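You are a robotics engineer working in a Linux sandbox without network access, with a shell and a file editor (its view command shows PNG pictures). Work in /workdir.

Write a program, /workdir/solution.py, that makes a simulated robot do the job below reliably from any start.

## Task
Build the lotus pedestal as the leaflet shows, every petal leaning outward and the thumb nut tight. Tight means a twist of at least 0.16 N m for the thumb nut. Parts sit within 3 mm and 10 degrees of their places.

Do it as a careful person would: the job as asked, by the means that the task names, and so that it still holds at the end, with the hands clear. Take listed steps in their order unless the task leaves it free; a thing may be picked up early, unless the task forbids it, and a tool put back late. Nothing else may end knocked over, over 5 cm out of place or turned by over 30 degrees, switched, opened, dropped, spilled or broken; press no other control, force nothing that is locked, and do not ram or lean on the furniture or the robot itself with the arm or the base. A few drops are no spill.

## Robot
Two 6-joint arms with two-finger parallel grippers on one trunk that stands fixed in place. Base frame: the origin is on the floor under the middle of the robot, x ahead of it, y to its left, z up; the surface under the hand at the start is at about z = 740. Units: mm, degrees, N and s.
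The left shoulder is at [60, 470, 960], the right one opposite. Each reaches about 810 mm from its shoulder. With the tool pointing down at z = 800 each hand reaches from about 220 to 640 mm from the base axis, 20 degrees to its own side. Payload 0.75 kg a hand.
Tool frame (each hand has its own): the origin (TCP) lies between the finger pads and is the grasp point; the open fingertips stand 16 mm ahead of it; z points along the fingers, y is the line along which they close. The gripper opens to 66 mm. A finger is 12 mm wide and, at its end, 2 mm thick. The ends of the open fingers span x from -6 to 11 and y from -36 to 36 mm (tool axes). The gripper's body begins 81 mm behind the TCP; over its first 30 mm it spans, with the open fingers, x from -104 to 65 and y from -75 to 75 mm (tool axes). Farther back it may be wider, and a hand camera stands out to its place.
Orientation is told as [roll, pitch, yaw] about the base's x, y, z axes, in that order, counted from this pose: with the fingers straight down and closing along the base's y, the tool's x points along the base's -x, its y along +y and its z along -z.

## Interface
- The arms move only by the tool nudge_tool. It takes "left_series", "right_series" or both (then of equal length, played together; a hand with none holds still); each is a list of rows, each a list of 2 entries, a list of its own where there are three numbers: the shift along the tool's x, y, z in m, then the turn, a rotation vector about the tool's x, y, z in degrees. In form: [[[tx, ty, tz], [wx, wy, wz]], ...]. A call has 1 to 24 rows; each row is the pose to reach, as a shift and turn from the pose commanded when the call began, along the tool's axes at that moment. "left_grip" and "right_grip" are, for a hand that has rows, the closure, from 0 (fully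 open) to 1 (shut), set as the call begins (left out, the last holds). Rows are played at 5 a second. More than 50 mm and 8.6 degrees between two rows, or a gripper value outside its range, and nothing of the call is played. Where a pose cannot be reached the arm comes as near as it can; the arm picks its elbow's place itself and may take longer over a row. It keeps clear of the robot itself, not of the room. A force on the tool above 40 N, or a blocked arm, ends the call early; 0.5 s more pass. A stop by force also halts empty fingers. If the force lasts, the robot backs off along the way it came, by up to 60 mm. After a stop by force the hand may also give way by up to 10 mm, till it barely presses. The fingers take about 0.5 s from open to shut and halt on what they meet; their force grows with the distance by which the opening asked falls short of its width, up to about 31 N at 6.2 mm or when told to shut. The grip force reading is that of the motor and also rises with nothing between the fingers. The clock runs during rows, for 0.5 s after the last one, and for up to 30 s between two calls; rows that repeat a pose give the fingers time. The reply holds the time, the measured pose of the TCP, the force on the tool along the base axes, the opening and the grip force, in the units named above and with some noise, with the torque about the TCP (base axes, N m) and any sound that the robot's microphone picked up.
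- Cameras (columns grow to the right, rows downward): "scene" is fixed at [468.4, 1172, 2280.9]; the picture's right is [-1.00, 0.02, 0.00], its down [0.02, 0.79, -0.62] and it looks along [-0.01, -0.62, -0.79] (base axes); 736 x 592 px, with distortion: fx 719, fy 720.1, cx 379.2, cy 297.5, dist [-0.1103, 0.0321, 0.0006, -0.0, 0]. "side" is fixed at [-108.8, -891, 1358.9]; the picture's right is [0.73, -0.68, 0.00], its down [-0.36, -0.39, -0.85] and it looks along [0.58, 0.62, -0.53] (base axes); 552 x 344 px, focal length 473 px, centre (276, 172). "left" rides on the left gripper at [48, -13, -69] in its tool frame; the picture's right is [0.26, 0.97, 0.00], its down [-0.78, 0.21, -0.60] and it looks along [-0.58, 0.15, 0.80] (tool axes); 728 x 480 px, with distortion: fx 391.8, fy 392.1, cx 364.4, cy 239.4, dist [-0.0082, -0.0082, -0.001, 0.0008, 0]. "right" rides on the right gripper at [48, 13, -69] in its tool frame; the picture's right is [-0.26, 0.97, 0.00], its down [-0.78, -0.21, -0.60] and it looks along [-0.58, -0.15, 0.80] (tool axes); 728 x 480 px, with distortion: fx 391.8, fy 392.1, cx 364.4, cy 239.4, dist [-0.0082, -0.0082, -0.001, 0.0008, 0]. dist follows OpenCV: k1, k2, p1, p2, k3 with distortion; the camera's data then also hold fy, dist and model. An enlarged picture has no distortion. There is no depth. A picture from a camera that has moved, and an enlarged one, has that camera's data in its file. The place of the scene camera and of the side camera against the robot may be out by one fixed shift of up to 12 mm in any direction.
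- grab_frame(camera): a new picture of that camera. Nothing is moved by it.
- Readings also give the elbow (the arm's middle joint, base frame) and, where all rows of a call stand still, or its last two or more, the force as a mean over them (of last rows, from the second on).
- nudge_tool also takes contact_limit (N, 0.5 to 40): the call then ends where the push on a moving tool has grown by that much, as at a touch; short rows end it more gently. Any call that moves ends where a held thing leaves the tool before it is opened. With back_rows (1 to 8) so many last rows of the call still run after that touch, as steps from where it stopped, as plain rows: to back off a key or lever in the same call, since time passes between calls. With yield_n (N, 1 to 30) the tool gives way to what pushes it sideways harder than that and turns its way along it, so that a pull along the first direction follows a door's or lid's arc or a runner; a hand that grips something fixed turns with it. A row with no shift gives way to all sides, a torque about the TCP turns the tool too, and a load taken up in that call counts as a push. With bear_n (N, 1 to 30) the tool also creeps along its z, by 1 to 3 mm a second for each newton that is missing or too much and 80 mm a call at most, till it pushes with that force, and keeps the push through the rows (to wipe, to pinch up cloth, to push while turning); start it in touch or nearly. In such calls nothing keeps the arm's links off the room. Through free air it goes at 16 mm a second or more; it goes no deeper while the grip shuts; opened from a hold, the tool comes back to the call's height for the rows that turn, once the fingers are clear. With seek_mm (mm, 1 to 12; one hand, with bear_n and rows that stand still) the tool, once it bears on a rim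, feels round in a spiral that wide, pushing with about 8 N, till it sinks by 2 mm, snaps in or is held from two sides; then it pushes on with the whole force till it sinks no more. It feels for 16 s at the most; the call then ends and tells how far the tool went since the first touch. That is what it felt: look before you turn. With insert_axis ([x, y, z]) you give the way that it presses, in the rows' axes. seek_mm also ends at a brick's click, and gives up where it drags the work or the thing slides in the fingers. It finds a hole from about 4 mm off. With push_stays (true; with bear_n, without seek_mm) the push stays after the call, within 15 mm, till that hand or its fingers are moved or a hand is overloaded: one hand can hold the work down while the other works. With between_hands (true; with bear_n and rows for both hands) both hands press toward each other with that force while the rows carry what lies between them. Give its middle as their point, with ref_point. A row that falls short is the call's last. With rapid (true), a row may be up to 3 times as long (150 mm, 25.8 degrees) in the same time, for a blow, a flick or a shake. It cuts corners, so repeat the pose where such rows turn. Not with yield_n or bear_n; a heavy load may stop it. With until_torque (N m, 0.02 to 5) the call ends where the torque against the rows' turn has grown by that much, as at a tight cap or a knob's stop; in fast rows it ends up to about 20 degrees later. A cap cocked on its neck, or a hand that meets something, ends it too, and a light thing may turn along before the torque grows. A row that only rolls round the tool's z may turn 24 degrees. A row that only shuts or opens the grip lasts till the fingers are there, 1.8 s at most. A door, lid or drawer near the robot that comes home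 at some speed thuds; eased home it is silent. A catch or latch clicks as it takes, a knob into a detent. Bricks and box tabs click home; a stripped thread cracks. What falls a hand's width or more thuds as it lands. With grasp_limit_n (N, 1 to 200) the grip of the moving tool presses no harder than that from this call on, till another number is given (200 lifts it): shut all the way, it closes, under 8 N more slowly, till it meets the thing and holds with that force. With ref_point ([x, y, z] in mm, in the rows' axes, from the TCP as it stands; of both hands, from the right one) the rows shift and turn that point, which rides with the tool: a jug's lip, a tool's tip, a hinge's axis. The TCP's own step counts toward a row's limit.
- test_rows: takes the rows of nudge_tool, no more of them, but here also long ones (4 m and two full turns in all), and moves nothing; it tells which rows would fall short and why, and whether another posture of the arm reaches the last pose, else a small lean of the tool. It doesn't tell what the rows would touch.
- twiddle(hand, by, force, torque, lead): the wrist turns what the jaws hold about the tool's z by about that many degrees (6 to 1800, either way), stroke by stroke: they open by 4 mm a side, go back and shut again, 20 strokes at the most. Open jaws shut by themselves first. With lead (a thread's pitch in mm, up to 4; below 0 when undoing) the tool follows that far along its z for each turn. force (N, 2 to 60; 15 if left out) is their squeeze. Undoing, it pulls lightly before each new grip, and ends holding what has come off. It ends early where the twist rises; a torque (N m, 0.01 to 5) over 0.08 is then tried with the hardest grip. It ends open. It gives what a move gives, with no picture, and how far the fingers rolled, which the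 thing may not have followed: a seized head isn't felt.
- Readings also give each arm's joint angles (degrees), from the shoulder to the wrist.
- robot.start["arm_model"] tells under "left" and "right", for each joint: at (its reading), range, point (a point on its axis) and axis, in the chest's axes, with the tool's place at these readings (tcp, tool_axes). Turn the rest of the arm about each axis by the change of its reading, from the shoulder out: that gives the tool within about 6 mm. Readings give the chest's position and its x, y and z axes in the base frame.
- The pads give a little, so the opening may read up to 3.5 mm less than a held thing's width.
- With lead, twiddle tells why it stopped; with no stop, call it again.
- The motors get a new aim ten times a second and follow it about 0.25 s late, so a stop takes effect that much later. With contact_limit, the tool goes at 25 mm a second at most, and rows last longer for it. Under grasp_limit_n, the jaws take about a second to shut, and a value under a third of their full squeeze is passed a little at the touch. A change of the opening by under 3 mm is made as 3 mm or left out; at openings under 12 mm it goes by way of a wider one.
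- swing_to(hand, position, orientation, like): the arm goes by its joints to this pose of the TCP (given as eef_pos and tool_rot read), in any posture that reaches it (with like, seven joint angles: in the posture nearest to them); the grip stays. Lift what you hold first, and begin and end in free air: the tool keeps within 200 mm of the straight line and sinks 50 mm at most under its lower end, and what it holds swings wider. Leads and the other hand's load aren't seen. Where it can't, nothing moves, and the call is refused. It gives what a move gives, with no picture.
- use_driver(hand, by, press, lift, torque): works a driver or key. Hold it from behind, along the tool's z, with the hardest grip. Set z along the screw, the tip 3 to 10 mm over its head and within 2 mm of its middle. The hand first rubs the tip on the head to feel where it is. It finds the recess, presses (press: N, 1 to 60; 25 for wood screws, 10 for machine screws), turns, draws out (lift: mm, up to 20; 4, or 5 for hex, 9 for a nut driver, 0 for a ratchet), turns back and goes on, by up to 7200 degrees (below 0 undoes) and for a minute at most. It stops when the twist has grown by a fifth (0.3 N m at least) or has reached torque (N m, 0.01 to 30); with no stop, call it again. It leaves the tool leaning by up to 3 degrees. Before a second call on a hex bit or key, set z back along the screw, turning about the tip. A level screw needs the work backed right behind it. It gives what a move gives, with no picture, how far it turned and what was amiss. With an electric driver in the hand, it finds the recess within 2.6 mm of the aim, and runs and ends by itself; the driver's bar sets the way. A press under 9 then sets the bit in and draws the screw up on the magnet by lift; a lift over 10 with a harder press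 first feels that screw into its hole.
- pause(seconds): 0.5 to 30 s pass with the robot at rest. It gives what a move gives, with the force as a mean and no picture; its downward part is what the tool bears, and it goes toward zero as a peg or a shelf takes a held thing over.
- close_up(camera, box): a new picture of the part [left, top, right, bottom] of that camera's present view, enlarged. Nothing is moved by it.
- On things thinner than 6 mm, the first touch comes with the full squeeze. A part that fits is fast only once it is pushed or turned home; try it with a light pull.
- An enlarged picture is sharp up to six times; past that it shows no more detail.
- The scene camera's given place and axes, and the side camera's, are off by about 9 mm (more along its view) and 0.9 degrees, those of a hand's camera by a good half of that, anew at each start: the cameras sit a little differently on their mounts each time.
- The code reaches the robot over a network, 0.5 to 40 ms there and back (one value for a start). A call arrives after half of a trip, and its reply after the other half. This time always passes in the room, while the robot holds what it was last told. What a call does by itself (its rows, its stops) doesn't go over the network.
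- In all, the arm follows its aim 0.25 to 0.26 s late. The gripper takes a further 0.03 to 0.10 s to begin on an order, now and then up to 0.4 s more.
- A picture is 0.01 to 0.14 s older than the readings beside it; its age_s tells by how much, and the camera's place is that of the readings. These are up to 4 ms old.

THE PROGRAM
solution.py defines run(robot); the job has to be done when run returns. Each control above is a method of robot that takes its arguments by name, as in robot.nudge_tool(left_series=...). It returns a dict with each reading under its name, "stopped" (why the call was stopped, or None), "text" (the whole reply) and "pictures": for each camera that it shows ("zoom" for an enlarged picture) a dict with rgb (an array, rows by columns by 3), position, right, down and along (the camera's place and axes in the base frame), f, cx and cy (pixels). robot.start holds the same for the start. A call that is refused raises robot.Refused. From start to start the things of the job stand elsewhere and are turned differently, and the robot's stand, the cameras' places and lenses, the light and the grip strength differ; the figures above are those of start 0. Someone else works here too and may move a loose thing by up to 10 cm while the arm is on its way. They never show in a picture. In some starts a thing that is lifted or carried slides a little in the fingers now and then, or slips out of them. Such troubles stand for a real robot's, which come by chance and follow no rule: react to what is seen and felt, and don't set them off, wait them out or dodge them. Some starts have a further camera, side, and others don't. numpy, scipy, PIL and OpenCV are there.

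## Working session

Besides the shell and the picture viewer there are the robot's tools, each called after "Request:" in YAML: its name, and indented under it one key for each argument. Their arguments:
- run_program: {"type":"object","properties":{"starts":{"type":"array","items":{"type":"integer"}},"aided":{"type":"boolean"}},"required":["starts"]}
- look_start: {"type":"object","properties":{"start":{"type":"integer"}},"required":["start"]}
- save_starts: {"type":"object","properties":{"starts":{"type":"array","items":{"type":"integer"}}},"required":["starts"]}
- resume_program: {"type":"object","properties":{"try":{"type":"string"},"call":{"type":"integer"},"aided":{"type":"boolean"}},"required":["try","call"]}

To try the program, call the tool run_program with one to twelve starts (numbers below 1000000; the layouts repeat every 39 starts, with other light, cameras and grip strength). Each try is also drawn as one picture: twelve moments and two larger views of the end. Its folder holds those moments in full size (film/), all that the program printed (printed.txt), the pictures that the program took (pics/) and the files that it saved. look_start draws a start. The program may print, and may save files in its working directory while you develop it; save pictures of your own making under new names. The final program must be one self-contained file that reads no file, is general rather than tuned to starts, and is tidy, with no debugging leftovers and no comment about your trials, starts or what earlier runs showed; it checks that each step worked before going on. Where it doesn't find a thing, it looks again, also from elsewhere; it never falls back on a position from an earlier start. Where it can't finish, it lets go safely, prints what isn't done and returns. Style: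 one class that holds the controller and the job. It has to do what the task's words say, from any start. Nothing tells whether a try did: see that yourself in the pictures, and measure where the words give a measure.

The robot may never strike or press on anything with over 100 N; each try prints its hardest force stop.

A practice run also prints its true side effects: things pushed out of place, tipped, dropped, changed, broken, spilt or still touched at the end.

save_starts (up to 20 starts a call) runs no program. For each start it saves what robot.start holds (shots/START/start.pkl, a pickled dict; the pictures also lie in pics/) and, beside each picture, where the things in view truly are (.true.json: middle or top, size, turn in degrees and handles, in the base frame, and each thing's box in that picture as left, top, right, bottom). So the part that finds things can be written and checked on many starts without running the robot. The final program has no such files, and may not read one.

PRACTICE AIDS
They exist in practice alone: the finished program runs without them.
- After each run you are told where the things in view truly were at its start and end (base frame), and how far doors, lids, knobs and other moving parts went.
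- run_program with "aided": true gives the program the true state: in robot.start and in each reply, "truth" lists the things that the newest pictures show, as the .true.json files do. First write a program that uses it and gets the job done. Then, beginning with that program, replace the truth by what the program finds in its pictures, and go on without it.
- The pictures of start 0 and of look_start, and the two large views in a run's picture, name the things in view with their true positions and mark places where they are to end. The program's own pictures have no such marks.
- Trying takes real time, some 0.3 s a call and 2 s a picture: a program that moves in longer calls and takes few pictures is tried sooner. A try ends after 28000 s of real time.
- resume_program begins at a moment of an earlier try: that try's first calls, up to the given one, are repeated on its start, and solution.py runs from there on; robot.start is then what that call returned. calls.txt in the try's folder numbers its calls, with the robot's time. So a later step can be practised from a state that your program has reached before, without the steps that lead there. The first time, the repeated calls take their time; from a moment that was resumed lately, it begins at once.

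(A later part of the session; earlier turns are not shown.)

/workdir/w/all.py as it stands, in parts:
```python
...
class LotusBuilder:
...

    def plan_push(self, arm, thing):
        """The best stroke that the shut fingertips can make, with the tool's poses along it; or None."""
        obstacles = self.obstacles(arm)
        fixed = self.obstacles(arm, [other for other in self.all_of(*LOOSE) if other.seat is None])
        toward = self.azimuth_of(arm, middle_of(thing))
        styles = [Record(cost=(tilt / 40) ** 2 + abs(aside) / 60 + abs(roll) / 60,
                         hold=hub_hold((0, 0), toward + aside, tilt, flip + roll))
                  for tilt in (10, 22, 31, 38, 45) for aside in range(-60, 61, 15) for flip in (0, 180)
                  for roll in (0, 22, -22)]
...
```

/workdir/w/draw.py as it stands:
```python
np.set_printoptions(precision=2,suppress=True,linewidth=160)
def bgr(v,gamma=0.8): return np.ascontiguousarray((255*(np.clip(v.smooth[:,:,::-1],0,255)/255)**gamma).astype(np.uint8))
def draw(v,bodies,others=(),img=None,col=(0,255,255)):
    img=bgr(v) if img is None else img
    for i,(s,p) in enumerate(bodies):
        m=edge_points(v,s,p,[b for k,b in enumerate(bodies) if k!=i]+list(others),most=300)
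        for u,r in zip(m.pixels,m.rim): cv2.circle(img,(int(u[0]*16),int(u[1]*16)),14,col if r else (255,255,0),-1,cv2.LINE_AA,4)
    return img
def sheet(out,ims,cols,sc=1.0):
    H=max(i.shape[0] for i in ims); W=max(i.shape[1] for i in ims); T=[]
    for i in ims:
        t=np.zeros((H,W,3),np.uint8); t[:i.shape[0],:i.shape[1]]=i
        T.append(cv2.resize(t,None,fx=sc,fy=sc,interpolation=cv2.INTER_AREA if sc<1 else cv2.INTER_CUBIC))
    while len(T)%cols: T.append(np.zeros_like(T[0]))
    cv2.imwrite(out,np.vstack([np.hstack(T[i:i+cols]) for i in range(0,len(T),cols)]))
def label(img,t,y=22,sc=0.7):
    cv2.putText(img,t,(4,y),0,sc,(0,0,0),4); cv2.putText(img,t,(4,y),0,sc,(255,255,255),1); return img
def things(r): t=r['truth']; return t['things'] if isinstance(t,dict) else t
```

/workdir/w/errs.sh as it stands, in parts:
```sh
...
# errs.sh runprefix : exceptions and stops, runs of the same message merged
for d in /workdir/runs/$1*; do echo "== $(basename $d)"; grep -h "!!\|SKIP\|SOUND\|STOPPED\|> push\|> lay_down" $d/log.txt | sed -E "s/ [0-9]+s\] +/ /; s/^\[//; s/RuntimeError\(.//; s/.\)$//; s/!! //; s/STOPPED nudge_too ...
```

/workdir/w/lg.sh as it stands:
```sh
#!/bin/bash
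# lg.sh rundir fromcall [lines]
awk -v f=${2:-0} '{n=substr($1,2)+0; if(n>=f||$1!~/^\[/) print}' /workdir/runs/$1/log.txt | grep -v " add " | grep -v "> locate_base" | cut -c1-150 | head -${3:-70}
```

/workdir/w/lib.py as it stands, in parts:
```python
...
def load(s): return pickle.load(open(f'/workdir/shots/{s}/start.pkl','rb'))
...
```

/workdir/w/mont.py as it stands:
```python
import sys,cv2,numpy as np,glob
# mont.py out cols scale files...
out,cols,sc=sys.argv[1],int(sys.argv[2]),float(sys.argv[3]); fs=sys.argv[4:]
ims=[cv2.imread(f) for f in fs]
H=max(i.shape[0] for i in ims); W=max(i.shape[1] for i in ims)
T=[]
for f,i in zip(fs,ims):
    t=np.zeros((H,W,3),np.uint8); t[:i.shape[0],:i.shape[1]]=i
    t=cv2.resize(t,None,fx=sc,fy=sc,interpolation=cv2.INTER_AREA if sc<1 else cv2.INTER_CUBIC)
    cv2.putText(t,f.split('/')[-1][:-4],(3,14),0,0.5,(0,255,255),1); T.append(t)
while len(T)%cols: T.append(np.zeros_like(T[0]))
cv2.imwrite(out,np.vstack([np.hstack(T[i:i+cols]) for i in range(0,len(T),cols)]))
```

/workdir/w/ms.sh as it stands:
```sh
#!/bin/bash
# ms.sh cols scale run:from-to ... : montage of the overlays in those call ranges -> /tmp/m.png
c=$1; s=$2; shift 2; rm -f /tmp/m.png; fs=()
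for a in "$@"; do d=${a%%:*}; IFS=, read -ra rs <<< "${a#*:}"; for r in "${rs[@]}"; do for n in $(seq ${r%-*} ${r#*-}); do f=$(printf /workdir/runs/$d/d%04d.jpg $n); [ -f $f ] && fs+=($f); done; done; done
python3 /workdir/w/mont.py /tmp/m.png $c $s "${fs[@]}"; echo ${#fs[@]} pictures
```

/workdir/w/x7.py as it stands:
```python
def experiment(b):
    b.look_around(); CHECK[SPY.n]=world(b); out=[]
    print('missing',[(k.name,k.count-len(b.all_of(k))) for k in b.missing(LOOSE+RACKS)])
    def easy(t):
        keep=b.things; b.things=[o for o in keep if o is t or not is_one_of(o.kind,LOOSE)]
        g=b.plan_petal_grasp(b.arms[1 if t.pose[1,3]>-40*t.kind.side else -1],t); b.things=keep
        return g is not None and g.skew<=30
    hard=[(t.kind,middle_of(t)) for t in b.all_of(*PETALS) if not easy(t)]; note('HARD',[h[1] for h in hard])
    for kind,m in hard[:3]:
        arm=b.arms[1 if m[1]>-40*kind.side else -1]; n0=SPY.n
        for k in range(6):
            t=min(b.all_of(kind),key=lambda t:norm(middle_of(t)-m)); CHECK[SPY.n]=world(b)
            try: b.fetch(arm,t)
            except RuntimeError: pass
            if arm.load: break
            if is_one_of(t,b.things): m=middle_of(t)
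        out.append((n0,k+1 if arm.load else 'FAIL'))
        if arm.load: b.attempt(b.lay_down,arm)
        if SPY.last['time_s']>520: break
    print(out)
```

Request:
run_program:
  starts: [2,6,7,9,12,15,16,17,18,19]
  aided: true

```text
start 2: the program ran to its end; ended at 300 s after 154 calls; force stops 0; side effects: none; picture: runs/025_start2/film.png
truly, at the start (base frame, mm): pedestal base middle [400.0, -90.0, 844.0], turned -60.0 degrees; petal skirt middle [400.0, 85.0, 755.0], turned -90.0 degrees; ribbed bead middle [404.0, 204.0, 751.0], turned 157.0 degrees; flower plate middle [400.0, -267.0, 748.0], turned -82.0 degrees; wide petal ring middle [415.0, -382.0, 754.0], turned -92.0 degrees; narrow petal ring middle [290.0, 133.0, 753.0], turned -77.0 degrees; stamen collar middle [300.0, -360.0, 746.0], turned -40.0 degrees; seed pod middle [587.0, -589.0, 757.0], turned 107.0 degrees; large petal middle [530.0, 429.0, 746.0], turned 0.0 degrees; large petal middle [662.0, 222.0, 746.0], turned -101.0 degrees; large petal middle [524.0, 174.0, 781.0], turned 180.0 degrees; large petal middle [461.0, 323.0, 746.0], turned 8.0 degrees; large petal middle [664.0, 305.0, 746.0], turned -144.0 degrees; large petal middle [350.0, 380.0, 746.0], turned -124.0 degrees; small petal middle [310.0, -516.0, 746.0], turned 18.0 degrees; small petal middle [444.0, -535.0, 746.0], turned 24.0 degrees
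truly, at the end (base frame, mm): pedestal base middle [400.0, -90.0, 844.0], turned -60.0 degrees; petal skirt middle [400.0, 85.0, 755.0], turned -90.0 degrees; ribbed bead middle [404.0, 204.0, 751.0], turned 157.0 degrees; flower plate middle [400.0, -267.0, 748.0], turned -82.0 degrees; wide petal ring middle [415.0, -382.0, 754.0], turned -92.0 degrees; narrow petal ring middle [290.0, 133.0, 753.0], turned -77.0 degrees; stamen collar middle [300.0, -360.0, 746.0], turned -40.0 degrees; seed pod middle [587.0, -589.0, 757.0], turned 107.0 degrees; large petal middle [530.0, 429.0, 746.0], turned 0.0 degrees; large petal middle [673.0, 387.0, 746.0], turned -89.0 degrees; large petal middle [524.0, 174.0, 781.0], turned -180.0 degrees; large petal middle [461.0, 323.0, 746.0], turned 8.0 degrees; large petal middle [422.0, 491.0, 746.0], turned 20.0 degrees; large petal middle [350.0, 380.0, 746.0], turned -124.0 degrees; small petal middle [310.0, -516.0, 746.0], turned 18.0 degrees; small petal middle [444.0, -535.0, 746.0], turned 24.0 degrees
missing []
[(73, 4), (115, 2), (139, 1)]
built 0 calls 154 sim 300.1 real 493 cpu 48

start 6: the program ran to its end; ended at 436 s after 195 calls; force stops 0; side effects: none; picture: runs/025_start6/film.png
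truly, at the start (base frame, mm): pedestal base middle [451.0, 45.0, 844.0], turned -92.0 degrees; petal skirt middle [441.0, 200.0, 755.0], turned 88.0 degrees; ribbed bead middle [769.0, 426.0, 751.0], turned 175.0 degrees; flower plate middle [507.0, -151.0, 748.0], turned -88.0 degrees; wide petal ring middle [499.0, -306.0, 754.0], turned 164.0 degrees; narrow petal ring middle [412.0, 363.0, 753.0], turned 153.0 degrees; stamen collar middle [394.0, -389.0, 746.0], turned 36.0 degrees; seed pod middle [402.0, -190.0, 757.0], turned -94.0 degrees; large petal middle [641.0, 496.0, 746.0], turned -22.0 degrees; large petal middle [530.0, 348.0, 746.0], turned 0.0 degrees; large petal middle [607.0, 236.0, 754.0], turned -53.0 degrees; large petal middle [666.0, 575.0, 746.0], turned -3.0 degrees; large petal middle [532.0, 460.0, 746.0], turned -35.0 degrees; large petal middle [757.0, 309.0, 746.0], turned 90.0 degrees; small petal middle [764.0, -295.0, 746.0], turned -52.0 degrees; small petal middle [760.0, -384.0, 746.0], turned -138.0 degrees
truly, at the end (base frame, mm): pedestal base middle [451.0, 45.0, 844.0], turned -92.0 degrees; petal skirt middle [441.0, 200.0, 755.0], turned 88.0 degrees; ribbed bead middle [769.0, 426.0, 751.0], turned 175.0 degrees; flower plate middle [507.0, -151.0, 748.0], turned -88.0 degrees; wide petal ring middle [499.0, -306.0, 754.0], turned 164.0 degrees; narrow petal ring middle [412.0, 363.0, 753.0], turned 153.0 degrees; stamen collar middle [394.0, -389.0, 746.0], turned 36.0 degrees; seed pod middle [402.0, -190.0, 757.0], turned -94.0 degrees; large petal middle [641.0, 496.0, 746.0], turned -22.0 degrees; large petal middle [530.0, 348.0, 746.0], turned 0.0 degrees; large petal middle [607.0, 236.0, 754.0],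 turned -53.0 degrees; large petal middle [666.0, 575.0, 746.0], turned -3.0 degrees; large petal middle [532.0, 460.0, 746.0], turned -35.0 degrees; large petal middle [754.0, 288.0, 746.0], turned 77.0 degrees; small petal middle [764.0, -295.0, 746.0], turned -52.0 degrees; small petal middle [435.0, -594.0, 745.0], turned -154.0 degrees
missing []
[(73, 'FAIL'), (107, 6), (173, 'FAIL')]
built 0 calls 195 sim 436.0 real 684 cpu 101

start 7: the program ran to its end; ended at 333 s after 170 calls; force stops 0; side effects: none; picture: runs/025_start7/film.png
truly, at the start (base frame, mm): pedestal base middle [363.0, -12.0, 844.0], turned -92.0 degrees; petal skirt middle [392.0, 178.0, 755.0], turned -92.0 degrees; ribbed bead middle [437.0, 284.0, 751.0], turned -178.0 degrees; flower plate middle [401.0, -168.0, 748.0], turned -110.0 degrees; wide petal ring middle [429.0, -320.0, 754.0], turned -87.0 degrees; narrow petal ring middle [406.0, 514.0, 753.0], turned 60.0 degrees; stamen collar middle [317.0, -302.0, 746.0], turned -109.0 degrees; seed pod middle [415.0, -492.0, 757.0], turned -94.0 degrees; large petal middle [655.0, 320.0, 746.0], turned 150.0 degrees; large petal middle [304.0, 222.0, 746.0], turned 0.0 degrees; large petal middle [514.0, 268.0, 781.0], turned -177.0 degrees; large petal middle [337.0, 358.0, 746.0], turned -91.0 degrees; large petal middle [552.0, 532.0, 746.0], turned 170.0 degrees; large petal middle [672.0, 450.0, 746.0], turned 82.0 degrees; small petal middle [417.0, -396.0, 746.0], turned 131.0 degrees; small petal middle [651.0, -361.0, 746.0], turned 73.0 degrees
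truly, at the end (base frame, mm): pedestal base middle [363.0, -12.0, 844.0], turned -92.0 degrees; petal skirt middle [392.0, 178.0, 755.0], turned -92.0 degrees; ribbed bead middle [437.0, 284.0, 751.0], turned -178.0 degrees; flower plate middle [401.0, -168.0, 748.0], turned -110.0 degrees; wide petal ring middle [429.0, -320.0, 754.0], turned -87.0 degrees; narrow petal ring middle [406.0, 514.0, 753.0], turned 60.0 degrees; stamen collar middle [317.0, -302.0, 746.0], turned -109.0 degrees; seed pod middle [415.0, -492.0, 757.0], turned -94.0 degrees; large petal middle [655.0, 320.0, 746.0], turned 150.0 degrees; large petal middle [304.0, 222.0, 746.0], turned 0.0 degrees; large petal middle [514.0, 268.0, 781.0], turned -177.0 degrees; large petal middle [337.0, 358.0, 746.0], turned -91.0 degrees; large petal middle [552.0, 532.0, 746.0], turned 170.0 degrees; large petal middle [467.0, 607.0, 746.0], turned -40.0 degrees; small petal middle [417.0, -396.0, 746.0], turned 131.0 degrees; small petal middle [666.0, -451.0, 746.0], turned 154.0 degrees
missing []
[(71, 'FAIL'), (123, 3), (155, 1)]
built 0 calls 170 sim 332.6 real 563 cpu 74

start 9: the program ran to its end; ended at 440 s after 157 calls; force stops 0; side effects: none; picture: runs/025_start9/film.png
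truly, at the start (base frame, mm): pedestal base middle [403.0, -37.0, 844.0], turned 75.0 degrees; petal skirt middle [450.0, 135.0, 755.0], turned -90.0 degrees; ribbed bead middle [386.0, 251.0, 751.0], turned 80.0 degrees; flower plate middle [442.0, -202.0, 748.0], turned -82.0 degrees; wide petal ring middle [447.0, -338.0, 754.0], turned -98.0 degrees; narrow petal ring middle [486.0, 467.0, 753.0], turned -70.0 degrees; stamen collar middle [424.0, -562.0, 746.0], turned 100.0 degrees; seed pod middle [486.0, -452.0, 757.0], turned 128.0 degrees; large petal middle [574.0, 518.0, 746.0], turned 127.0 degrees; large petal middle [488.0, 259.0, 746.0], turned 36.0 degrees; large petal middle [574.0, 224.0, 781.0], turned 180.0 degrees; large petal middle [710.0, 323.0, 746.0], turned -103.0 degrees; large petal middle [495.0, 373.0, 746.0], turned 109.0 degrees; large petal middle [644.0, 224.0, 781.0], turned 180.0 degrees; small petal middle [590.0, -538.0, 746.0], turned 7.0 degrees; small petal middle [374.0, -501.0, 746.0], turned -180.0 degrees
truly, at the end (base frame, mm): pedestal base middle [403.0, -37.0, 844.0], turned 75.0 degrees; petal skirt middle [450.0, 135.0, 755.0], turned -90.0 degrees; ribbed bead middle [386.0, 251.0, 751.0], turned 80.0 degrees; flower plate middle [442.0, -202.0, 748.0], turned -82.0 degrees; wide petal ring middle [447.0, -338.0, 754.0], turned -98.0 degrees; narrow petal ring middle [486.0, 467.0, 753.0], turned -70.0 degrees; stamen collar middle [424.0, -562.0, 746.0], turned 100.0 degrees; seed pod middle [486.0, -452.0, 757.0], turned 128.0 degrees; large petal middle [574.0, 518.0, 746.0], turned 127.0 degrees; large petal middle [488.0, 259.0, 746.0], turned 36.0 degrees; large petal middle [574.0, 224.0, 781.0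], turned 180.0 degrees; large petal middle [440.0, 350.0, 746.0], turned -60.0 degrees; large petal middle [495.0, 373.0, 746.0], turned 109.0 degrees; large petal middle [644.0, 224.0, 781.0], turned 180.0 degrees; small petal middle [590.0, -538.0, 746.0], turned 7.0 degrees; small petal middle [374.0, -501.0, 746.0], turned -180.0 degrees
missing []
[(75, 3), (112, 'FAIL'), (118, 3)]
built 0 calls 157 sim 439.6 real 999 cpu 402

start 12: the program ran to its end; ended at 313 s after 170 calls; force stops 0; side effects: none; picture: runs/025_start12/film.png
truly, at the start (base frame, mm): pedestal base middle [400.0, 10.0, 844.0], turned -60.0 degrees; petal skirt middle [400.0, 185.0, 755.0], turned -90.0 degrees; ribbed bead middle [519.0, 548.0, 751.0], turned -104.0 degrees; flower plate middle [431.0, -164.0, 748.0], turned -86.0 degrees; wide petal ring middle [399.0, -307.0, 754.0], turned -88.0 degrees; narrow petal ring middle [428.0, 382.0, 753.0], turned 23.0 degrees; stamen collar middle [354.0, -398.0, 746.0], turned 5.0 degrees; seed pod middle [418.0, -500.0, 757.0], turned -23.0 degrees; large petal middle [342.0, 453.0, 746.0], turned -4.0 degrees; large petal middle [511.0, 363.0, 781.0], turned 177.0 degrees; large petal middle [334.0, 300.0, 746.0], turned 19.0 degrees; large petal middle [646.0, 340.0, 746.0], turned -115.0 degrees; large petal middle [581.0, 359.0, 781.0], turned 177.0 degrees; large petal middle [630.0, 575.0, 746.0], turned -29.0 degrees; small petal middle [283.0, -217.0, 746.0], turned 146.0 degrees; small petal middle [480.0, -345.0, 746.0], turned 90.0 degrees
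truly, at the end (base frame, mm): pedestal base middle [400.0, 10.0, 844.0], turned -60.0 degrees; petal skirt middle [400.0, 185.0, 755.0], turned -90.0 degrees; ribbed bead middle [519.0, 548.0, 751.0], turned -104.0 degrees; flower plate middle [431.0, -164.0, 748.0], turned -86.0 degrees; wide petal ring middle [399.0, -307.0, 754.0], turned -88.0 degrees; narrow petal ring middle [428.0, 382.0, 753.0], turned 23.0 degrees; stamen collar middle [354.0, -398.0, 746.0], turned 5.0 degrees; seed pod middle [418.0, -500.0, 757.0], turned -23.0 degrees; large petal middle [342.0, 453.0, 746.0], turned -4.0 degrees; large petal middle [511.0, 363.0, 781.0], turned 177.0 degrees; large petal middle [334.0, 300.0, 746.0], turned 19.0 degrees; large petal middle [396.0, 567.0, 746.0], turned 60.0 degrees; large petal middle [581.0, 359.0, 781.0], turned 177.0 degrees; large petal middle [630.0, 575.0, 746.0], turned -29.0 degrees; small petal middle [283.0, -217.0, 746.0], turned 146.0 degrees; small petal middle [515.0, -551.0, 746.0], turned 139.0 degrees
missing []
[(71, 3), (109, 1), (126, 4)]
built 0 calls 170 sim 312.7 real 513 cpu 51

start 15: the program ran to its end; ended at 308 s after 154 calls; force stops 0; side effects: none; picture: runs/025_start15/film.png
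truly, at the start (base frame, mm): pedestal base middle [400.0, -90.0, 844.0], turned -60.0 degrees; petal skirt middle [385.0, 89.0, 755.0], turned -86.0 degrees; ribbed bead middle [604.0, 455.0, 751.0], turned 28.0 degrees; flower plate middle [382.0, -511.0, 748.0], turned -8.0 degrees; wide petal ring middle [414.0, -372.0, 754.0], turned -87.0 degrees; narrow petal ring middle [441.0, 206.0, 753.0], turned 103.0 degrees; stamen collar middle [377.0, -262.0, 746.0], turned 75.0 degrees; seed pod middle [453.0, -641.0, 757.0], turned -168.0 degrees; large petal middle [384.0, 417.0, 746.0], turned 7.0 degrees; large petal middle [669.0, 262.0, 746.0], turned 47.0 degrees; large petal middle [462.0, 433.0, 746.0], turned 144.0 degrees; large petal middle [316.0, 310.0, 746.0], turned 111.0 degrees; large petal middle [318.0, 189.0, 746.0], turned -85.0 degrees; large petal middle [558.0, 170.0, 764.0], turned 94.0 degrees; small petal middle [573.0, -557.0, 746.0], turned 71.0 degrees; small petal middle [467.0, -257.0, 746.0], turned 37.0 degrees
truly, at the end (base frame, mm): pedestal base middle [400.0, -90.0, 844.0], turned -60.0 degrees; petal skirt middle [385.0, 89.0, 755.0], turned -86.0 degrees; ribbed bead middle [604.0, 455.0, 751.0], turned 28.0 degrees; flower plate middle [382.0, -511.0, 748.0], turned -8.0 degrees; wide petal ring middle [414.0, -372.0, 754.0], turned -87.0 degrees; narrow petal ring middle [441.0, 206.0, 753.0], turned 103.0 degrees; stamen collar middle [377.0, -262.0, 746.0], turned 75.0 degrees; seed pod middle [453.0, -641.0, 757.0], turned -168.0 degrees; large petal middle [384.0, 417.0, 746.0], turned 7.0 degrees; large petal middle [422.0, 312.0, 746.0], turned -160.0 degrees; large petal middle [462.0, 433.0, 746.0], turned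 144.0 degrees; large petal middle [316.0, 310.0, 746.0], turned 111.0 degrees; large petal middle [318.0, 189.0, 746.0], turned -85.0 degrees; large petal middle [558.0, 170.0, 764.0], turned 94.0 degrees; small petal middle [467.0, -257.0, 746.0], turned 37.0 degrees; small petal middle [657.0, -463.0, 746.0], turned -62.0 degrees
missing []
[(73, 1), (89, 1), (107, 4)]
built 0 calls 154 sim 307.7 real 509 cpu 52

start 16: the program ran to its end; ended at 299 s after 142 calls; force stops 0; side effects: none; picture: runs/025_start16/film.png
truly, at the start (base frame, mm): pedestal base middle [433.0, 64.0, 844.0], turned -57.0 degrees; petal skirt middle [369.0, 249.0, 755.0], turned -179.0 degrees; ribbed bead middle [451.0, 363.0, 751.0], turned -69.0 degrees; flower plate middle [460.0, -110.0, 748.0], turned -90.0 degrees; wide petal ring middle [393.0, -251.0, 754.0], turned 3.0 degrees; narrow petal ring middle [374.0, 466.0, 753.0], turned 94.0 degrees; stamen collar middle [340.0, -100.0, 746.0], turned 5.0 degrees; seed pod middle [555.0, -446.0, 757.0], turned 131.0 degrees; large petal middle [573.0, 514.0, 759.0], turned -80.0 degrees; large petal middle [717.0, 432.0, 746.0], turned 88.0 degrees; large petal middle [505.0, 370.0, 754.0], turned -174.0 degrees; large petal middle [592.0, 622.0, 746.0], turned 175.0 degrees; large petal middle [467.0, 259.0, 746.0], turned 156.0 degrees; large petal middle [453.0, 568.0, 746.0], turned 83.0 degrees; small petal middle [578.0, -223.0, 777.0], turned -180.0 degrees; small petal middle [728.0, -242.0, 746.0], turned -78.0 degrees
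truly, at the end (base frame, mm): pedestal base middle [433.0, 64.0, 844.0], turned -57.0 degrees; petal skirt middle [369.0, 249.0, 755.0], turned -179.0 degrees; ribbed bead middle [451.0, 363.0, 751.0], turned -69.0 degrees; flower plate middle [460.0, -110.0, 748.0], turned -90.0 degrees; wide petal ring middle [393.0, -251.0, 754.0], turned 3.0 degrees; narrow petal ring middle [374.0, 466.0, 753.0], turned 94.0 degrees; stamen collar middle [340.0, -100.0, 746.0], turned 5.0 degrees; seed pod middle [555.0, -446.0, 757.0], turned 131.0 degrees; large petal middle [573.0, 514.0, 759.0], turned -80.0 degrees; large petal middle [463.0, 447.0, 746.0], turned -121.0 degrees; large petal middle [505.0, 370.0, 754.0], turned -174.0 degrees; large petal middle [592.0, 622.0, 746.0], turned 175.0 degrees; large petal middle [467.0, 259.0, 746.0], turned 156.0 degrees; large petal middle [453.0, 568.0, 746.0], turned 83.0 degrees; small petal middle [578.0, -223.0, 777.0], turned -180.0 degrees; small petal middle [733.0, -272.0, 747.0], turned -53.0 degrees
missing []
[(73, 3), (112, 3)]
built 0 calls 142 sim 298.9 real 520 cpu 67

start 17: the program ran to its end; ended at 456 s after 213 calls; force stops 0; side effects: none; picture: runs/025_start17/film.png
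truly, at the start (base frame, mm): pedestal base middle [500.0, 60.0, 844.0], turned -60.0 degrees; petal skirt middle [486.0, 338.0, 755.0], turned -93.0 degrees; ribbed bead middle [427.0, 220.0, 751.0], turned -100.0 degrees; flower plate middle [514.0, -112.0, 748.0], turned -95.0 degrees; wide petal ring middle [506.0, -232.0, 754.0], turned -100.0 degrees; narrow petal ring middle [425.0, 501.0, 753.0], turned -131.0 degrees; stamen collar middle [397.0, -191.0, 746.0], turned -124.0 degrees; seed pod middle [544.0, -485.0, 757.0], turned -129.0 degrees; large petal middle [500.0, 587.0, 746.0], turned -96.0 degrees; large petal middle [577.0, 400.0, 746.0], turned -68.0 degrees; large petal middle [627.0, 321.0, 781.0], turned 176.0 degrees; large petal middle [769.0, 439.0, 746.0], turned 98.0 degrees; large petal middle [615.0, 572.0, 746.0], turned -163.0 degrees; large petal middle [697.0, 316.0, 781.0], turned 176.0 degrees; small petal middle [761.0, -362.0, 746.0], turned -95.0 degrees; small petal middle [569.0, -312.0, 746.0], turned 49.0 degrees
truly, at the end (base frame, mm): pedestal base middle [500.0, 60.0, 844.0], turned -60.0 degrees; petal skirt middle [486.0, 338.0, 755.0], turned -93.0 degrees; ribbed bead middle [427.0, 220.0, 751.0], turned -100.0 degrees; flower plate middle [514.0, -112.0, 748.0], turned -95.0 degrees; wide petal ring middle [506.0, -232.0, 754.0], turned -100.0 degrees; narrow petal ring middle [425.0, 501.0, 753.0], turned -131.0 degrees; seed pod middle [544.0, -485.0, 757.0], turned -129.0 degrees; large petal middle [500.0, 587.0, 746.0], turned -96.0 degrees; large petal middle [577.0, 400.0, 746.0], turned -68.0 degrees; large petal middle [627.0, 321.0, 781.0], turned 177.0 degrees; large petal middle [536.0,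 502.0, 746.0], turned -141.0 degrees; large petal middle [615.0, 572.0, 746.0], turned -163.0 degrees; large petal middle [697.0, 316.0, 781.0], turned 177.0 degrees; small petal middle [756.0, -539.0, 746.0], turned -169.0 degrees; small petal middle [480.0, -417.0, 746.0], turned -23.0 degrees; small petal middle [380.0, -100.0, 746.0], turned -169.0 degrees
missing []
[(80, 3), (113, 'FAIL'), (163, 5)]
built 0 calls 213 sim 455.9 real 679 cpu 102

start 18: the program ran to its end; ended at 248 s after 118 calls; force stops 0; side effects: none; picture: runs/025_start18/film.png
truly, at the start (base frame, mm): pedestal base middle [361.0, 46.0, 844.0], turned 103.0 degrees; petal skirt middle [294.0, 282.0, 755.0], turned -152.0 degrees; ribbed bead middle [577.0, 602.0, 751.0], turned 92.0 degrees; flower plate middle [379.0, -123.0, 748.0], turned 68.0 degrees; wide petal ring middle [421.0, -248.0, 754.0], turned -96.0 degrees; narrow petal ring middle [349.0, 475.0, 753.0], turned 178.0 degrees; stamen collar middle [422.0, -336.0, 746.0], turned -109.0 degrees; seed pod middle [483.0, -444.0, 757.0], turned -24.0 degrees; large petal middle [665.0, 547.0, 746.0], turned -96.0 degrees; large petal middle [524.0, 405.0, 781.0], turned -180.0 degrees; large petal middle [416.0, 295.0, 746.0], turned -122.0 degrees; large petal middle [594.0, 486.0, 781.0], turned 180.0 degrees; large petal middle [399.0, 621.0, 746.0], turned 35.0 degrees; large petal middle [662.0, 402.0, 746.0], turned -37.0 degrees; small petal middle [505.0, -335.0, 763.0], turned 25.0 degrees; small petal middle [303.0, -384.0, 746.0], turned -88.0 degrees
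truly, at the end (base frame, mm): pedestal base middle [361.0, 46.0, 844.0], turned 103.0 degrees; petal skirt middle [294.0, 282.0, 755.0], turned -152.0 degrees; ribbed bead middle [577.0, 602.0, 751.0], turned 92.0 degrees; flower plate middle [379.0, -123.0, 748.0], turned 68.0 degrees; wide petal ring middle [421.0, -248.0, 754.0], turned -96.0 degrees; narrow petal ring middle [349.0, 475.0, 753.0], turned 178.0 degrees; stamen collar middle [422.0, -336.0, 746.0], turned -109.0 degrees; seed pod middle [483.0, -444.0, 757.0], turned -24.0 degrees; large petal middle [491.0, 576.0, 746.0], turned 121.0 degrees; large petal middle [524.0, 405.0, 781.0], turned -180.0 degrees; large petal middle [416.0, 295.0, 746.0], turned -122.0 degrees; large petal middle [594.0, 486.0, 781.0], turned 180.0 degrees; large petal middle [399.0, 621.0, 746.0], turned 35.0 degrees; large petal middle [662.0, 402.0, 746.0], turned -37.0 degrees; small petal middle [505.0, -335.0, 763.0], turned 25.0 degrees; small petal middle [303.0, -384.0, 746.0], turned -88.0 degrees
missing []
[(71, 2), (98, 2)]
built 0 calls 118 sim 248.4 real 430 cpu 47

start 19: the program ran to its end; ended at 310 s after 143 calls; force stops 0; side effects: none; picture: runs/025_start19/film.png
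truly, at the start (base frame, mm): pedestal base middle [450.0, 60.0, 844.0], turned -60.0 degrees; petal skirt middle [450.0, 235.0, 755.0], turned -90.0 degrees; ribbed bead middle [516.0, 384.0, 751.0], turned -109.0 degrees; flower plate middle [485.0, -111.0, 748.0], turned -89.0 degrees; wide petal ring middle [478.0, -225.0, 754.0], turned -86.0 degrees; narrow petal ring middle [477.0, 631.0, 753.0], turned 8.0 degrees; stamen collar middle [384.0, -231.0, 746.0], turned 109.0 degrees; seed pod middle [447.0, -433.0, 757.0], turned -8.0 degrees; large petal middle [348.0, 435.0, 746.0], turned 166.0 degrees; large petal middle [394.0, 575.0, 746.0], turned 40.0 degrees; large petal middle [391.0, 337.0, 746.0], turned -20.0 degrees; large petal middle [696.0, 538.0, 746.0], turned 129.0 degrees; large petal middle [685.0, 411.0, 764.0], turned -140.0 degrees; large petal middle [670.0, 332.0, 781.0], turned -176.0 degrees; small petal middle [471.0, -371.0, 746.0], turned -42.0 degrees; small petal middle [645.0, -190.0, 756.0], turned -107.0 degrees
truly, at the end (base frame, mm): pedestal base middle [450.0, 60.0, 844.0], turned -60.0 degrees; petal skirt middle [450.0, 235.0, 755.0], turned -90.0 degrees; ribbed bead middle [516.0, 384.0, 751.0], turned -109.0 degrees; flower plate middle [485.0, -111.0, 748.0], turned -89.0 degrees; wide petal ring middle [371.0, -195.0, 754.0], turned -86.0 degrees; narrow petal ring middle [477.0, 631.0, 753.0], turned 8.0 degrees; stamen collar middle [331.0, -244.0, 746.0], turned 166.0 degrees; seed pod middle [447.0, -433.0, 757.0], turned -8.0 degrees; large petal middle [348.0, 435.0, 746.0], turned 166.0 degrees; large petal middle [394.0, 575.0, 746.0], turned 40.0 degrees; large petal middle [391.0, 337.0, 746.0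], turned -20.0 degrees; large petal middle [696.0, 539.0, 746.0], turned 129.0 degrees; large petal middle [484.0, 487.0, 746.0], turned 59.0 degrees; large petal middle [662.0, 335.0, 781.0], turned -176.0 degrees; small petal middle [465.0, -292.0, 746.0], turned 120.0 degrees; small petal middle [645.0, -190.0, 756.0], turned -107.0 degrees
missing []
[(73, 4), (115, 3)]
built 0 calls 143 sim 309.8 real 582 cpu 88
```

```bash
cd /workdir; for s in 6 7 9 17; do echo "== $s"; awk '/HARD/{p=1} p' runs/025_start$s/log.txt | grep "HARD\|plan_p\|!!\|> fetch\|lay_down" | sed -E 's/ +/ /g; s/(left|right) //g; s/ petal//g; s/RuntimeError//; s/plan_petal_grasp/G/; s/plan_push/P/; s/-> //; s/width=[0-9.]+ //; s/opening=[0-9.]+ //' | tr '\n' ' ' | sed 's/\[[0-9]* [0-9]*s\] > fetch/\n&/g' | sed -E 's/\[[0-9]+ [0-9]+s\] (G|P|!!)/\1/g' | cut -c1-260; echo; done
```

```text
== 6
[73 134s] HARD ([751.4 313.0 746.1],[758.4 -383.2 744.7],[761.8 -294.7 744.7]) 
[73 134s] > fetch large@[750.9 283.5 747.7] G None P {worth=5.10 change=[0.8 -14.0 0.0 0.0 0.0 18.0]} cpu 5 
[81 178s] > fetch large@[764.4 271.1 747.5] G None P None cpu 4 !! fetch ('the large can be neither gripped nor pushed free') 
[85 187s] > fetch large@[755.5 276.3 747.5] G None P None cpu 4 !! fetch ('the large can be neither gripped nor pushed free') 
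[89 199s] > fetch large@[755.3 276.4 747.3] G None P None cpu 5 !! fetch ('the large can be neither gripped nor pushed free') 
[93 212s] > fetch large@[755.0 276.4 747.4] G None P {worth=-0.20 change=[-3.5 -13.3 0.0 0.0 0.0 -31.3]} cpu 4 
[103 243s] > fetch large@[736.5 267.4 747.6] G None P None !! fetch ('the large can be neither gripped nor pushed free') 
[107 250s] > fetch small@[775.4 -367.3 746.2] G {cost=7.47 style=(45,40,180) room=0.54} !! take ('the grip on the small failed') 
[117 270s] > fetch small@[776.4 -366.1 746.0] G None P {worth=1.16 change=[1.3 -13.1 0.0 0.0 0.0 -11.2]} 
[127 298s] > fetch small@[782.5 -379.0 745.1] G None P {worth=0.54 change=[2.2 -11.2 0.0 0.0 0.0 -22.4]} 
[136 319s] > fetch small@[787.3 -399.7 745.7] G {cost=7.80 style=(45,40,180) room=1.34} !! take ('the grip on the small failed') 
[147 339s] > fetch small@[787.5 -384.3 745.4] G None P {worth=4.58 change=[-5.0 -50.3 0.0 0.0 0.0 35.8]} 
[156 363s] > fetch small@[768.9 -455.6 746.3] G {cost=5.84 style=(-30,28,0) room=0.83} [168 386s] > lay_down right 
[173 399s] > fetch small@[747.4 -276.4 746.4] G None !! P ('the small is out of reach') 
[175 403s] > fetch small@[749.3 -274.8 746.5] G None !! P ('the small is out of reach') 
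[179 408s] > fetch small@[748.6 -274.7 746.4] G None !! P ('the small is out of reach') 
[183 414s] > fetch small@[749.1 -274.3 745.9] G None !! P ('the small is out of reach') 
[187 422s] > fetch small@[748.6 -274.5 746.4] G None !! P ('the small is out of reach') 
[191 429s] > fetch small@[748.5 -274.5 746.3] G None !! P ('the small is out of reach') 

== 7
[71 129s] HARD ([650.9 -356.4 742.8],[304.2 -397.9 742.4],[667.5 453.7 747.5]) 
[71 129s] > fetch small@[653.2 -379.6 744.6] G None P {worth=27.17 change=[6.1 -85.5 0.0 0.0 0.0 82.2]} 
[79 180s] > fetch small@[678.6 -446.8 744.3] G None P {worth=4.80 change=[-0.8 8.5 0.0 0.0 0.0 25.3]} 
[88 198s] > fetch small@[688.9 -438.4 745.3] G {cost=3.32 style=(-15,28,0) room=10.00} !! take ('the small slipped') 
[98 215s] > fetch small@[683.3 -296.4 748.5] G {cost=9.37 style=(57,40,0) room=0.50} P {worth=36.61 change=[-9.9 -34.0 0.0 0.0 0.0 -58.9]} 
[107 233s] > fetch small@[682.3 -442.3 746.3] G None P {worth=22.32 change=[-0.1 -14.5 0.0 0.0 0.0 60.6]} 
[114 244s] > fetch small@[688.8 -437.2 745.8] G None P {worth=4.75 change=[-4.8 -10.6 0.0 0.0 0.0 17.6]} 
[123 261s] > fetch small@[292.8 -377.6 744.5] G {cost=4.21 style=(-30,-15,0) room=10.00} !! take ('the grip on the small failed') 
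[135 277s] > fetch small@[292.1 -375.8 744.7] !! inspect ("the small isn't where it was") 
[139 283s] > fetch small@[351.0 -476.5 745.1] G {cost=0.85 style=(0,-15,180) room=10.00} [150 297s] > lay_down right 
[155 307s] > fetch large@[664.2 424.4 748.8] G {cost=3.99 style=(45,-40,0) room=1.08} [165 322s] > lay_down left 

== 9
[75 142s] HARD ([711.6 318.7 746.0],[659.5 226.9 745.3],[704.2 -395.3 744.7],[659.5 -485.3 744.7]) 
[75 142s] > fetch large@[718.0 347.4 747.6] G None P {worth=27.14 change=[0.0 164.9 0.0 0.0 0.0 -17.2]} 
[85 191s] > fetch large@[726.6 509.9 747.3] G {cost=4.79 style=(-57,-40,0) room=3.38} P {worth=37.35 change=[-23.8 33.4 0.0 0.0 0.0 -106.8]} 
[95 215s] > fetch large@[730.4 503.9 747.3] G {cost=4.90 style=(30,40,180) room=5.70} [108 234s] > lay_down left 
[112 241s] > fetch small@[666.4 249.1 747.0] G None P None !! fetch ('the small can be neither gripped nor pushed free') 
[114 245s] > fetch small@[666.4 249.1 747.0] !! inspect ("the small isn't where it was") 
[118 302s] > fetch small@[740.0 -318.1 747.1] !! inspect ("can't get a look at the small") 
[118 302s] > fetch small@[740.0 -318.1 747.1] !! inspect ("can't get a look at the small") 
[118 302s] > fetch small@[740.0 -318.1 747.1] !! inspect ("can't get a look at the small") 
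[118 302s] > fetch small@[740.0 -318.1 747.1] !! inspect ("can't get a look at the small") 
[118 302s] > fetch small@[708.5 -418.3 746.3] G None P {worth=18.01 change=[7.5 11.3 0.0 0.0 0.0 50.4]} 
[128 356s] > fetch small@[729.3 -393.6 746.1] G None P {worth=16.27 change=[-8.0 -5.4 0.0 0.0 0.0 40.3]} 
[137 399s] > fetch small@[730.0 -392.1 746.9] G {cost=4.86 style=(-15,28,0) room=2.51} [151 424s] > lay_down right 

== 17
[80 158s] HARD ([655.4 -173.5 753.3],[760.3 -349.9 744.4],[751.8 451.5 746.5]) 
[80 158s] > fetch small@[643.6 -153.8 749.0] G {cost=7.57 style=(45,50,0) room=1.97} !! take ('the grip on the small failed') 
[94 207s] > fetch small@[644.4 -153.0 749.1] !! inspect ("the small isn't where it was") 
[98 216s] > fetch small@[553.1 -319.3 746.3] G {cost=1.30 style=(15,-15,0) room=4.47} [109 232s] > lay_down right 
[113 240s] > fetch small@[762.0 -326.6 746.1] G None P {worth=22.87 change=[1.0 -70.7 0.0 0.0 0.0 -34.9]} 
[120 257s] > fetch small@[776.7 -401.5 746.2] !! inspect ("the small isn't where it was") 
[124 265s] > fetch small@[759.2 -442.6 746.7] G {cost=6.76 style=(45,50,180) room=9.07} !! take ('the grip on the small failed') 
[135 286s] > fetch small@[758.4 -441.9 745.5] G {cost=4.04 style=(15,28,180) room=10.00} !! take ('the grip on the small failed') 
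[147 309s] > fetch small@[764.4 -434.7 746.4] G {cost=4.02 style=(15,28,180) room=8.68} !! take ('the grip on the small failed') 
[159 330s] > fetch small@[768.2 -414.7 746.0] !! inspect ("the small isn't where it was") 
[163 340s] > fetch large@[756.0 422.4 748.0] G None P {worth=13.47 change=[0.7 17.5 0.0 0.0 0.0 29.4]} 
[173 362s] > fetch large@[771.6 444.2 747.5] G None P {worth=25.99 change=[-13.4 56.5 0.0 0.0 0.0 77.3]} 
[182 385s] > fetch large@[770.8 524.4 747.1] G {cost=6.71 style=(-57,28,180) room=2.66} P {worth=22.56 change=[-53.7 4.0 0.0 0.0 0.0 52.6]} 
[191 412s] > fetch large@[697.1 557.8 746.2] !! inspect ("the large isn't where it was") 
[195 418s] > fetch large@[730.1 532.5 747.3] G {cost=4.65 style=(-30,28,180) room=7.67} [209 447s] > lay_down left 
```

```bash
cd /workdir; ls shots/6/pics/ | head; python3 - <<'E'
import json,glob,numpy as np
j=json.load(open(glob.glob('/workdir/shots/6/pics/*scene.true.json')[0])); print(type(j), str(j)[:400])
R=[]
for s in range(39):
    T={}
    for f in glob.glob(f'/workdir/shots/{s}/pics/*.true.json'):
        j=json.load(open(f)); j=j if isinstance(j,list) else j.get('things',j)
        for t in j:
            m=t.get('middle') or t.get('top'); T[tuple(np.round(m))]=t
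    n=sum(t['name']=='small petal' for t in T.values())
    far=sorted(((round(np.hypot(m[0]-60,abs(m[1])-470)),t['name'][:7],int(m[0]),int(m[1])) for m,t in T.items() if 'base' not in t['name'] and 'leaf' not in t['name']),reverse=True)
    R.append((far[0][0],s,n,[f for f in far if f[0]>670]))
for r in sorted(R,reverse=True)[:18]: print(r[1:])
E
```

```text
000_left.json
000_left.png
000_left.true.json
000_right.json
000_right.png
000_right.true.json
000_scene.json
000_scene.png
000_scene.true.json
000_side.json
<class 'dict'> {'time_s': 0.0, 'things': [{'name': 'pedestal base', 'centre': [451.0, 45.0, 844.0], 'size': [149.0, 172.0, 209.0], 'yaw': -92.0, 'tilt': 0, 'foot_top_z': [740.0, 949.0], 'box': [291, 245, 354, 334]}, {'name': 'petal skirt', 'centre': [441.0, 200.0, 755.0], 'size': [112.0, 112.0, 30.0], 'yaw': 88.0, 'tilt': 0, 'foot_top_z': [740.0, 770.0], 'box': [259, 278, 299, 304]}, {'name': 'ribbed bead', 'cenAttributeError: 'NoneType' object has no attribute 'rint'

The above exception was the direct cause of the following exception:

Traceback (most recent call last):
  File "<stdin>", line 9, in <module>
TypeError: loop of ufunc does not support argument 0 of type NoneType which has no callable rint method
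```

```bash
cd /workdir; python3 - <<'E'
import json,glob,numpy as np
R=[]
for s in range(39):
    T={}
    for f in glob.glob(f'/workdir/shots/{s}/pics/*.true.json'):
        for t in json.load(open(f))['things']: T[tuple(np.round(t['centre']))]=t
    n=sum(t['name']=='small petal' for t in T.values())
    far=sorted(((round(np.hypot(m[0]-60,abs(m[1])-470)),t['name'][:7],int(m[0]),int(m[1]),int(t['yaw'])) for m,t in T.items() if 'base' not in t['name'] and 'leaf' not in t['name']),reverse=True)
    R.append((far[0][0],s,n,[f for f in far if f[0]>660]))
for r in sorted(R,reverse=True)[:20]: print(*r[1:])
E
sed -n 1,64p src/e_arm.py
```

```text
5 2 [(727, 'large p', 780, 369, 17), (713, 'small p', 770, -402, 77), (673, 'large p', 733, 488, -88)]
6 2 [(725, 'small p', 764, -295, -52), (715, 'large p', 757, 309, 90), (710, 'ribbed ', 769, 426, 175), (705, 'small p', 760, -384, -138)]
0 2 [(714, 'large p', 717, 190, -80), (691, 'large p', 727, 291, 22), (666, 'large p', 720, 379, -79)]
17 2 [(710, 'large p', 769, 439, 98), (709, 'small p', 761, -362, -95)]
14 2 [(708, 'large p', 767, 427, -53), (704, 'large p', 755, 358, 96)]
16 2 [(706, 'small p', 728, -242, -78)]
29 2 [(696, 'large p', 723, 258, 120), (670, 'small p', 718, -346, 135)]
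10 2 [(693, 'large p', 720, 258, 63), (666, 'large p', 716, 354, -80)]
8 2 [(686, 'large p', 731, 327, -26)]
4 2 [(676, 'large p', 711, 288, 44), (661, 'small p', 700, -306, -105)]
21 2 [(672, 'large p', 665, 178, -50)]
38 2 [(671, 'large p', 664, 177, -30)]
13 2 [(670, 'small p', 685, -229, 39), (663, 'large p', 702, 305, 31)]
36 2 [(667, 'large p', 719, 368, 79)]
1 2 [(667, 'large p', 707, 307, 80), (666, 'large p', 721, 389, -83)]
9 2 [(666, 'large p', 710, 323, -103)]
35 2 [(663, 'large p', 710, 340, 176)]
30 2 []
2 2 []
19 2 []
# ---------------------------------------------------------------- arm kinematics
# side is 1 for the left arm and -1 for the right one; joints are the six that move.

UPPER_ARM, ELBOW_OFFSET, FOREARM, HAND = 305.9, 11.24, 300.0, 199.9
LOWEST = np.array([-100, -60, 19, -170, 10, -171.0])
HIGHEST = np.array([130, 67, 150, 170, 121, 171.0])


def shoulder_of(side):
    return np.array([60.0, 470.0 * side, 960.0])


def about_z(angle):
    c, s = np.cos(np.radians(angle)), np.sin(np.radians(angle))
    return np.array([[c, -s, 0], [s, c, 0], [0, 0, 1.0]])


def about_y(angle):
    c, s = np.cos(np.radians(angle)), np.sin(np.radians(angle))
    return np.array([[c, 0, s], [0, 1.0, 0], [-s, 0, c]])


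def elbow_of(side, joints):
    return shoulder_of(side) + UPPER_ARM * heading(-side * joints[0], 90 - joints[1] - ELBOW_OFFSET)


def tool_of(side, joints):
    forearm = about_z(-side * joints[0]) @ about_y(joints[1] + joints[2])
    pose = np.eye(4)
    pose[:3, :3] = forearm @ about_z(-side * joints[3]) @ about_y(joints[4]) @ about_z(-side * joints[5])
    pose[:3, 3] = elbow_of(side, joints) + FOREARM * forearm[:, 2] + HAND * pose[:3, 2]
    return pose


def joints_of(side, pose):
    """The joints for a tool pose with the wrist bent forward, or None beyond the arm's length."""
    wrist = pose[:3, 3] - HAND * pose[:3, 2] - shoulder_of(side)
    cosine = (wrist @ wrist - UPPER_ARM ** 2 - FOREARM ** 2) / (2 * UPPER_ARM * FOREARM)
    if abs(cosine) > 1:
        return None
    bend = np.arccos(cosine)
    lean = np.arctan2(norm(wrist[:2]), wrist[2]) - np.arctan2(FOREARM * np.sin(bend), UPPER_ARM + FOREARM * cosine)
    lean, bend, swing = np.degrees(lean), np.degrees(bend), bearing(wrist)
    r = (about_z(swing) @ about_y(lean + bend)).T @ pose[:3, :3]
    return np.array([-side * swing, lean - ELBOW_OFFSET, bend + ELBOW_OFFSET, -side * bearing(r[:2, 2]),
                     np.degrees(np.arccos(np.clip(r[2, 2], -1, 1))), -side * bearing([-r[2, 0], r[2, 1]])])


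def reading_pose(position, rotation):
    roll, pitch, yaw = rotation
    return shift(position) @ turn(Z * yaw) @ turn(Y * pitch) @ turn(X * roll) @ turn(Y * 180)


def usual_lag(side, joints):
    """How far a command leads each joint at rest: after it moved up (row 0) and down (row 1)."""
    tool = tool_of(side, joints)
    way = heading(-side * joints[0])
    levers = [(point - shoulder_of(side)) @ way
              for point in (elbow_of(side, joints), tool[:3, 3] - HAND * tool[:3, 2], tool[:3, 3])]
    load = np.dot(levers, [0.008, 0.0078, 0.0037])
    return np.array([[0.15, -0.04 * load, 0.15, 0.25, 0.1, 0.2],
                     [-0.18, -1.0 - 0.17 * load, -0.55, -0.22, -0.35, -0.2]])
```

```bash
cd /workdir; python3 - <<'E'
import pickle,numpy as np
st=pickle.load(open('/workdir/shots/6/start.pkl','rb'))
m=st['arm_model']['right']; print([(j['range']) for j in (m['joints'] if 'joints' in m else m.values()) if isinstance(j,dict) and 'range' in j])
for s in (6,17,9,16,2):
    D=pickle.load(open(f'/workdir/runs/025_start{s}/views.pkl','rb')) if 0 else None
E
cat > /tmp/a.py <<'E'
exec(open('/workdir/w/dev.py').read())
for s in (6,17,9,16,2):
    D=pickle.load(open(f'/workdir/runs/025_start{s}/views.pkl','rb')); print(s,[D['cal'][k][0].round(1).tolist() for k in (1,-1)])
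L=pickle.load(open('/workdir/runs/025_start6/log.pkl','rb'))
R=np.array([np.r_[e['read'][-1],e['aim'][-1]] for e in L if 'aim' in e]); print(R[np.argsort(-R[:,1])[:4]].round(1))
E
python3 /tmp/a.py
```

```text
[]
6 [[0.3, 0.1, -0.0, -1.7, 0.4, -0.8], [-0.6, -0.2, 0.3, 2.0, -0.4, 0.0]]
17 [[0.9, -0.2, 0.7, -5.4, 3.2, 5.4], [0.8, 0.1, -0.2, 0.8, -0.3, -0.1]]
9 [[0.5, 0.1, 0.2, -0.7, -1.3, -2.9], [-0.4, 0.0, -0.3, 0.4, 1.0, 1.8]]
16 [[-0.9, -0.0, -0.4, 1.3, 1.2, 2.5], [-1.6, -0.2, 0.1, 4.9, -1.0, -1.0]]
2 [[0.7, 0.0, -0.1, -1.1, 0.0, -0.6], [-0.5, -0.1, 0.0, 0.7, 1.7, 1.4]]
[[10.5 67.2 41.9 -3.9 33.4  3.2 10.7 66.5 41.3 -4.  33.3  3.4]
 [ 8.4 66.9 42.8 -1.7 32.6 -0.6  8.  63.9 43.2 -1.5 32.2 -0.9]
 [ 8.3 66.8 47.8 -3.5 20.7 24.1  8.  66.3 46.9 -3.4 20.8 23.9]
 [10.2 66.4 48.1 -8.2 21.2 29.9 10.  65.9 47.5 -7.5 20.8 29.2]]
```

```bash
cd /workdir; python3 - <<'E'
import pickle,numpy as np
st=pickle.load(open('/workdir/shots/6/start.pkl','rb'))
m=st['arm_model']['right']; print(str(m)[:1300])
E
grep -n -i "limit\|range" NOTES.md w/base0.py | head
```

```text
{'at': [41.59, 11.48, 0.0, 80.41, 0.0, 88.75, 41.39], 'range': [[-175.0, 175.0], [-104.0, 70.0], [0.0, 0.0], [2.0, 178.0], [-175.0, 175.0], [-105.0, 126.0], [-175.0, 175.0]], 'point': [[60.0, -470.0, -48.1], [60.0, -470.0, 0.0], [60.0, -470.0, 0.0], [148.3, -391.6, 282.2], [297.8, -259.0, 275.6], [372.6, -192.6, 272.3], [371.7, -193.4, 167.5]], 'axis': [[0.0, 0.0, 1.0], [-0.6637, 0.748, 0.0], [0.0, 0.0, 0.0], [-0.6637, 0.748, 0.0], [0.7476, 0.6634, -0.0329], [-0.6637, 0.748, 0.0], [-0.0083, -0.0073, -0.9999]], 'slides': [False, False, False, False, False, False, False], 'tcp': [371.0, -194.1, 72.6], 'tool_axes': [[-1.0, -0.0026, 0.0075], [-0.0027, 1.0, -0.0073], [-0.0075, -0.0073, -0.9999]]}
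w/base0.py:24:        rows=[[list(map(float,d*i/n/1000)),list(map(float,w*i/n))] for i in range(1,n+1)]
w/base0.py:29:        for i in range(it): r=s.move(h,p,R,**kw)
w/base0.py:78:    for a in range(0,360,10):
w/base0.py:88:    path=[fk(h,q0+(q1-q0)*i/n) for i in range(n+1)]
w/base0.py:89:    for k in range(0,n,24):
w/base0.py:107:    P=[fk(h,q0+(q1-q0)*i/n) for i in list(range(1,n+1))+[n]*hold]
w/base0.py:108:    for k in range(0,len(P),24): s.path(h,P[k:k+24])
```

```bash
cd /workdir; rm -f /tmp/m.png; ls runs/025_start17/d0{08,09,11,12,13,14,15,16}*.jpg | sed 's/.*\/d0*//; s/.jpg//' | tr '\n' ' '; bash w/ms.sh 5 0.42 025_start17:113-162; bash w/lg.sh 025_start17 124 28 | cut -c1-150
```

```text
80 82 84 86 96 98 115 122 124 126 129 138 140 142 149 151 153 161 163 166 12 pictures
[124 265s]   identify_afresh small petal@[776.7 -401.5 746.2] -> small petal@[776.7 -401.5 746.2] cpu 4
[124 265s]   !! inspect RuntimeError("the small petal isn't where it was")
[124 265s] > fetch right small petal@[759.2 -442.6 746.7]
[124 265s]  > inspect right small petal@[759.2 -442.6 746.7]
[126 272s]  plan_petal_grasp right -> {width=42.07 cost=6.76 style=(45,50,180) opening=54.07 room=9.07}
[126 272s]  > take right small petal@[759.9 -442.1 746.8] {width=42.07 cost=6.76 style=(45,50,180) opening=54.07 room=9.07}
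[130 280s]   settle right -> 0.87
[132 282s]   settle right -> 0.98
[133 283s]   grip right -> 3.90
[134 285s]   grip right -> 54.10
[135 286s]   !! take RuntimeError('the grip on the small petal failed')
[135 286s] > fetch right small petal@[758.4 -441.9 745.5]
[135 286s]  > inspect right small petal@[758.4 -441.9 745.5]
[140 296s]   identify_afresh small petal@[758.4 -441.9 745.5] -> small petal@[765.0 -434.7 746.1] cpu 3
[140 296s]  plan_petal_grasp right -> {width=36.34 cost=4.04 style=(15,28,180) opening=48.34 room=10.00}
[140 296s]  > take right small petal@[765.0 -434.7 746.1] {width=36.34 cost=4.04 style=(15,28,180) opening=48.34 room=10.00}
[143 304s]   settle right -> 1.27
[144 305s]   settle right -> 1.02
[145 306s]   grip right -> 4.40
[146 308s]   grip right -> 48.40
[147 309s]   !! take RuntimeError('the grip on the small petal failed')
[147 309s] > fetch right small petal@[764.4 -434.7 746.4]
[147 309s]  > inspect right small petal@[764.4 -434.7 746.4]
[151 317s]   identify_afresh small petal@[764.4 -434.7 746.4] -> small petal@[769.2 -415.3 746.6] cpu 4
[151 317s]  plan_petal_grasp right -> {width=36.34 cost=4.02 style=(15,28,180) opening=48.34 room=8.68}
[151 317s]  > take right small petal@[769.2 -415.3 746.6] {width=36.34 cost=4.02 style=(15,28,180) opening=48.34 room=8.68}
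[155 325s]   settle right -> 0.43
[156 326s]   settle right -> 0.91
```

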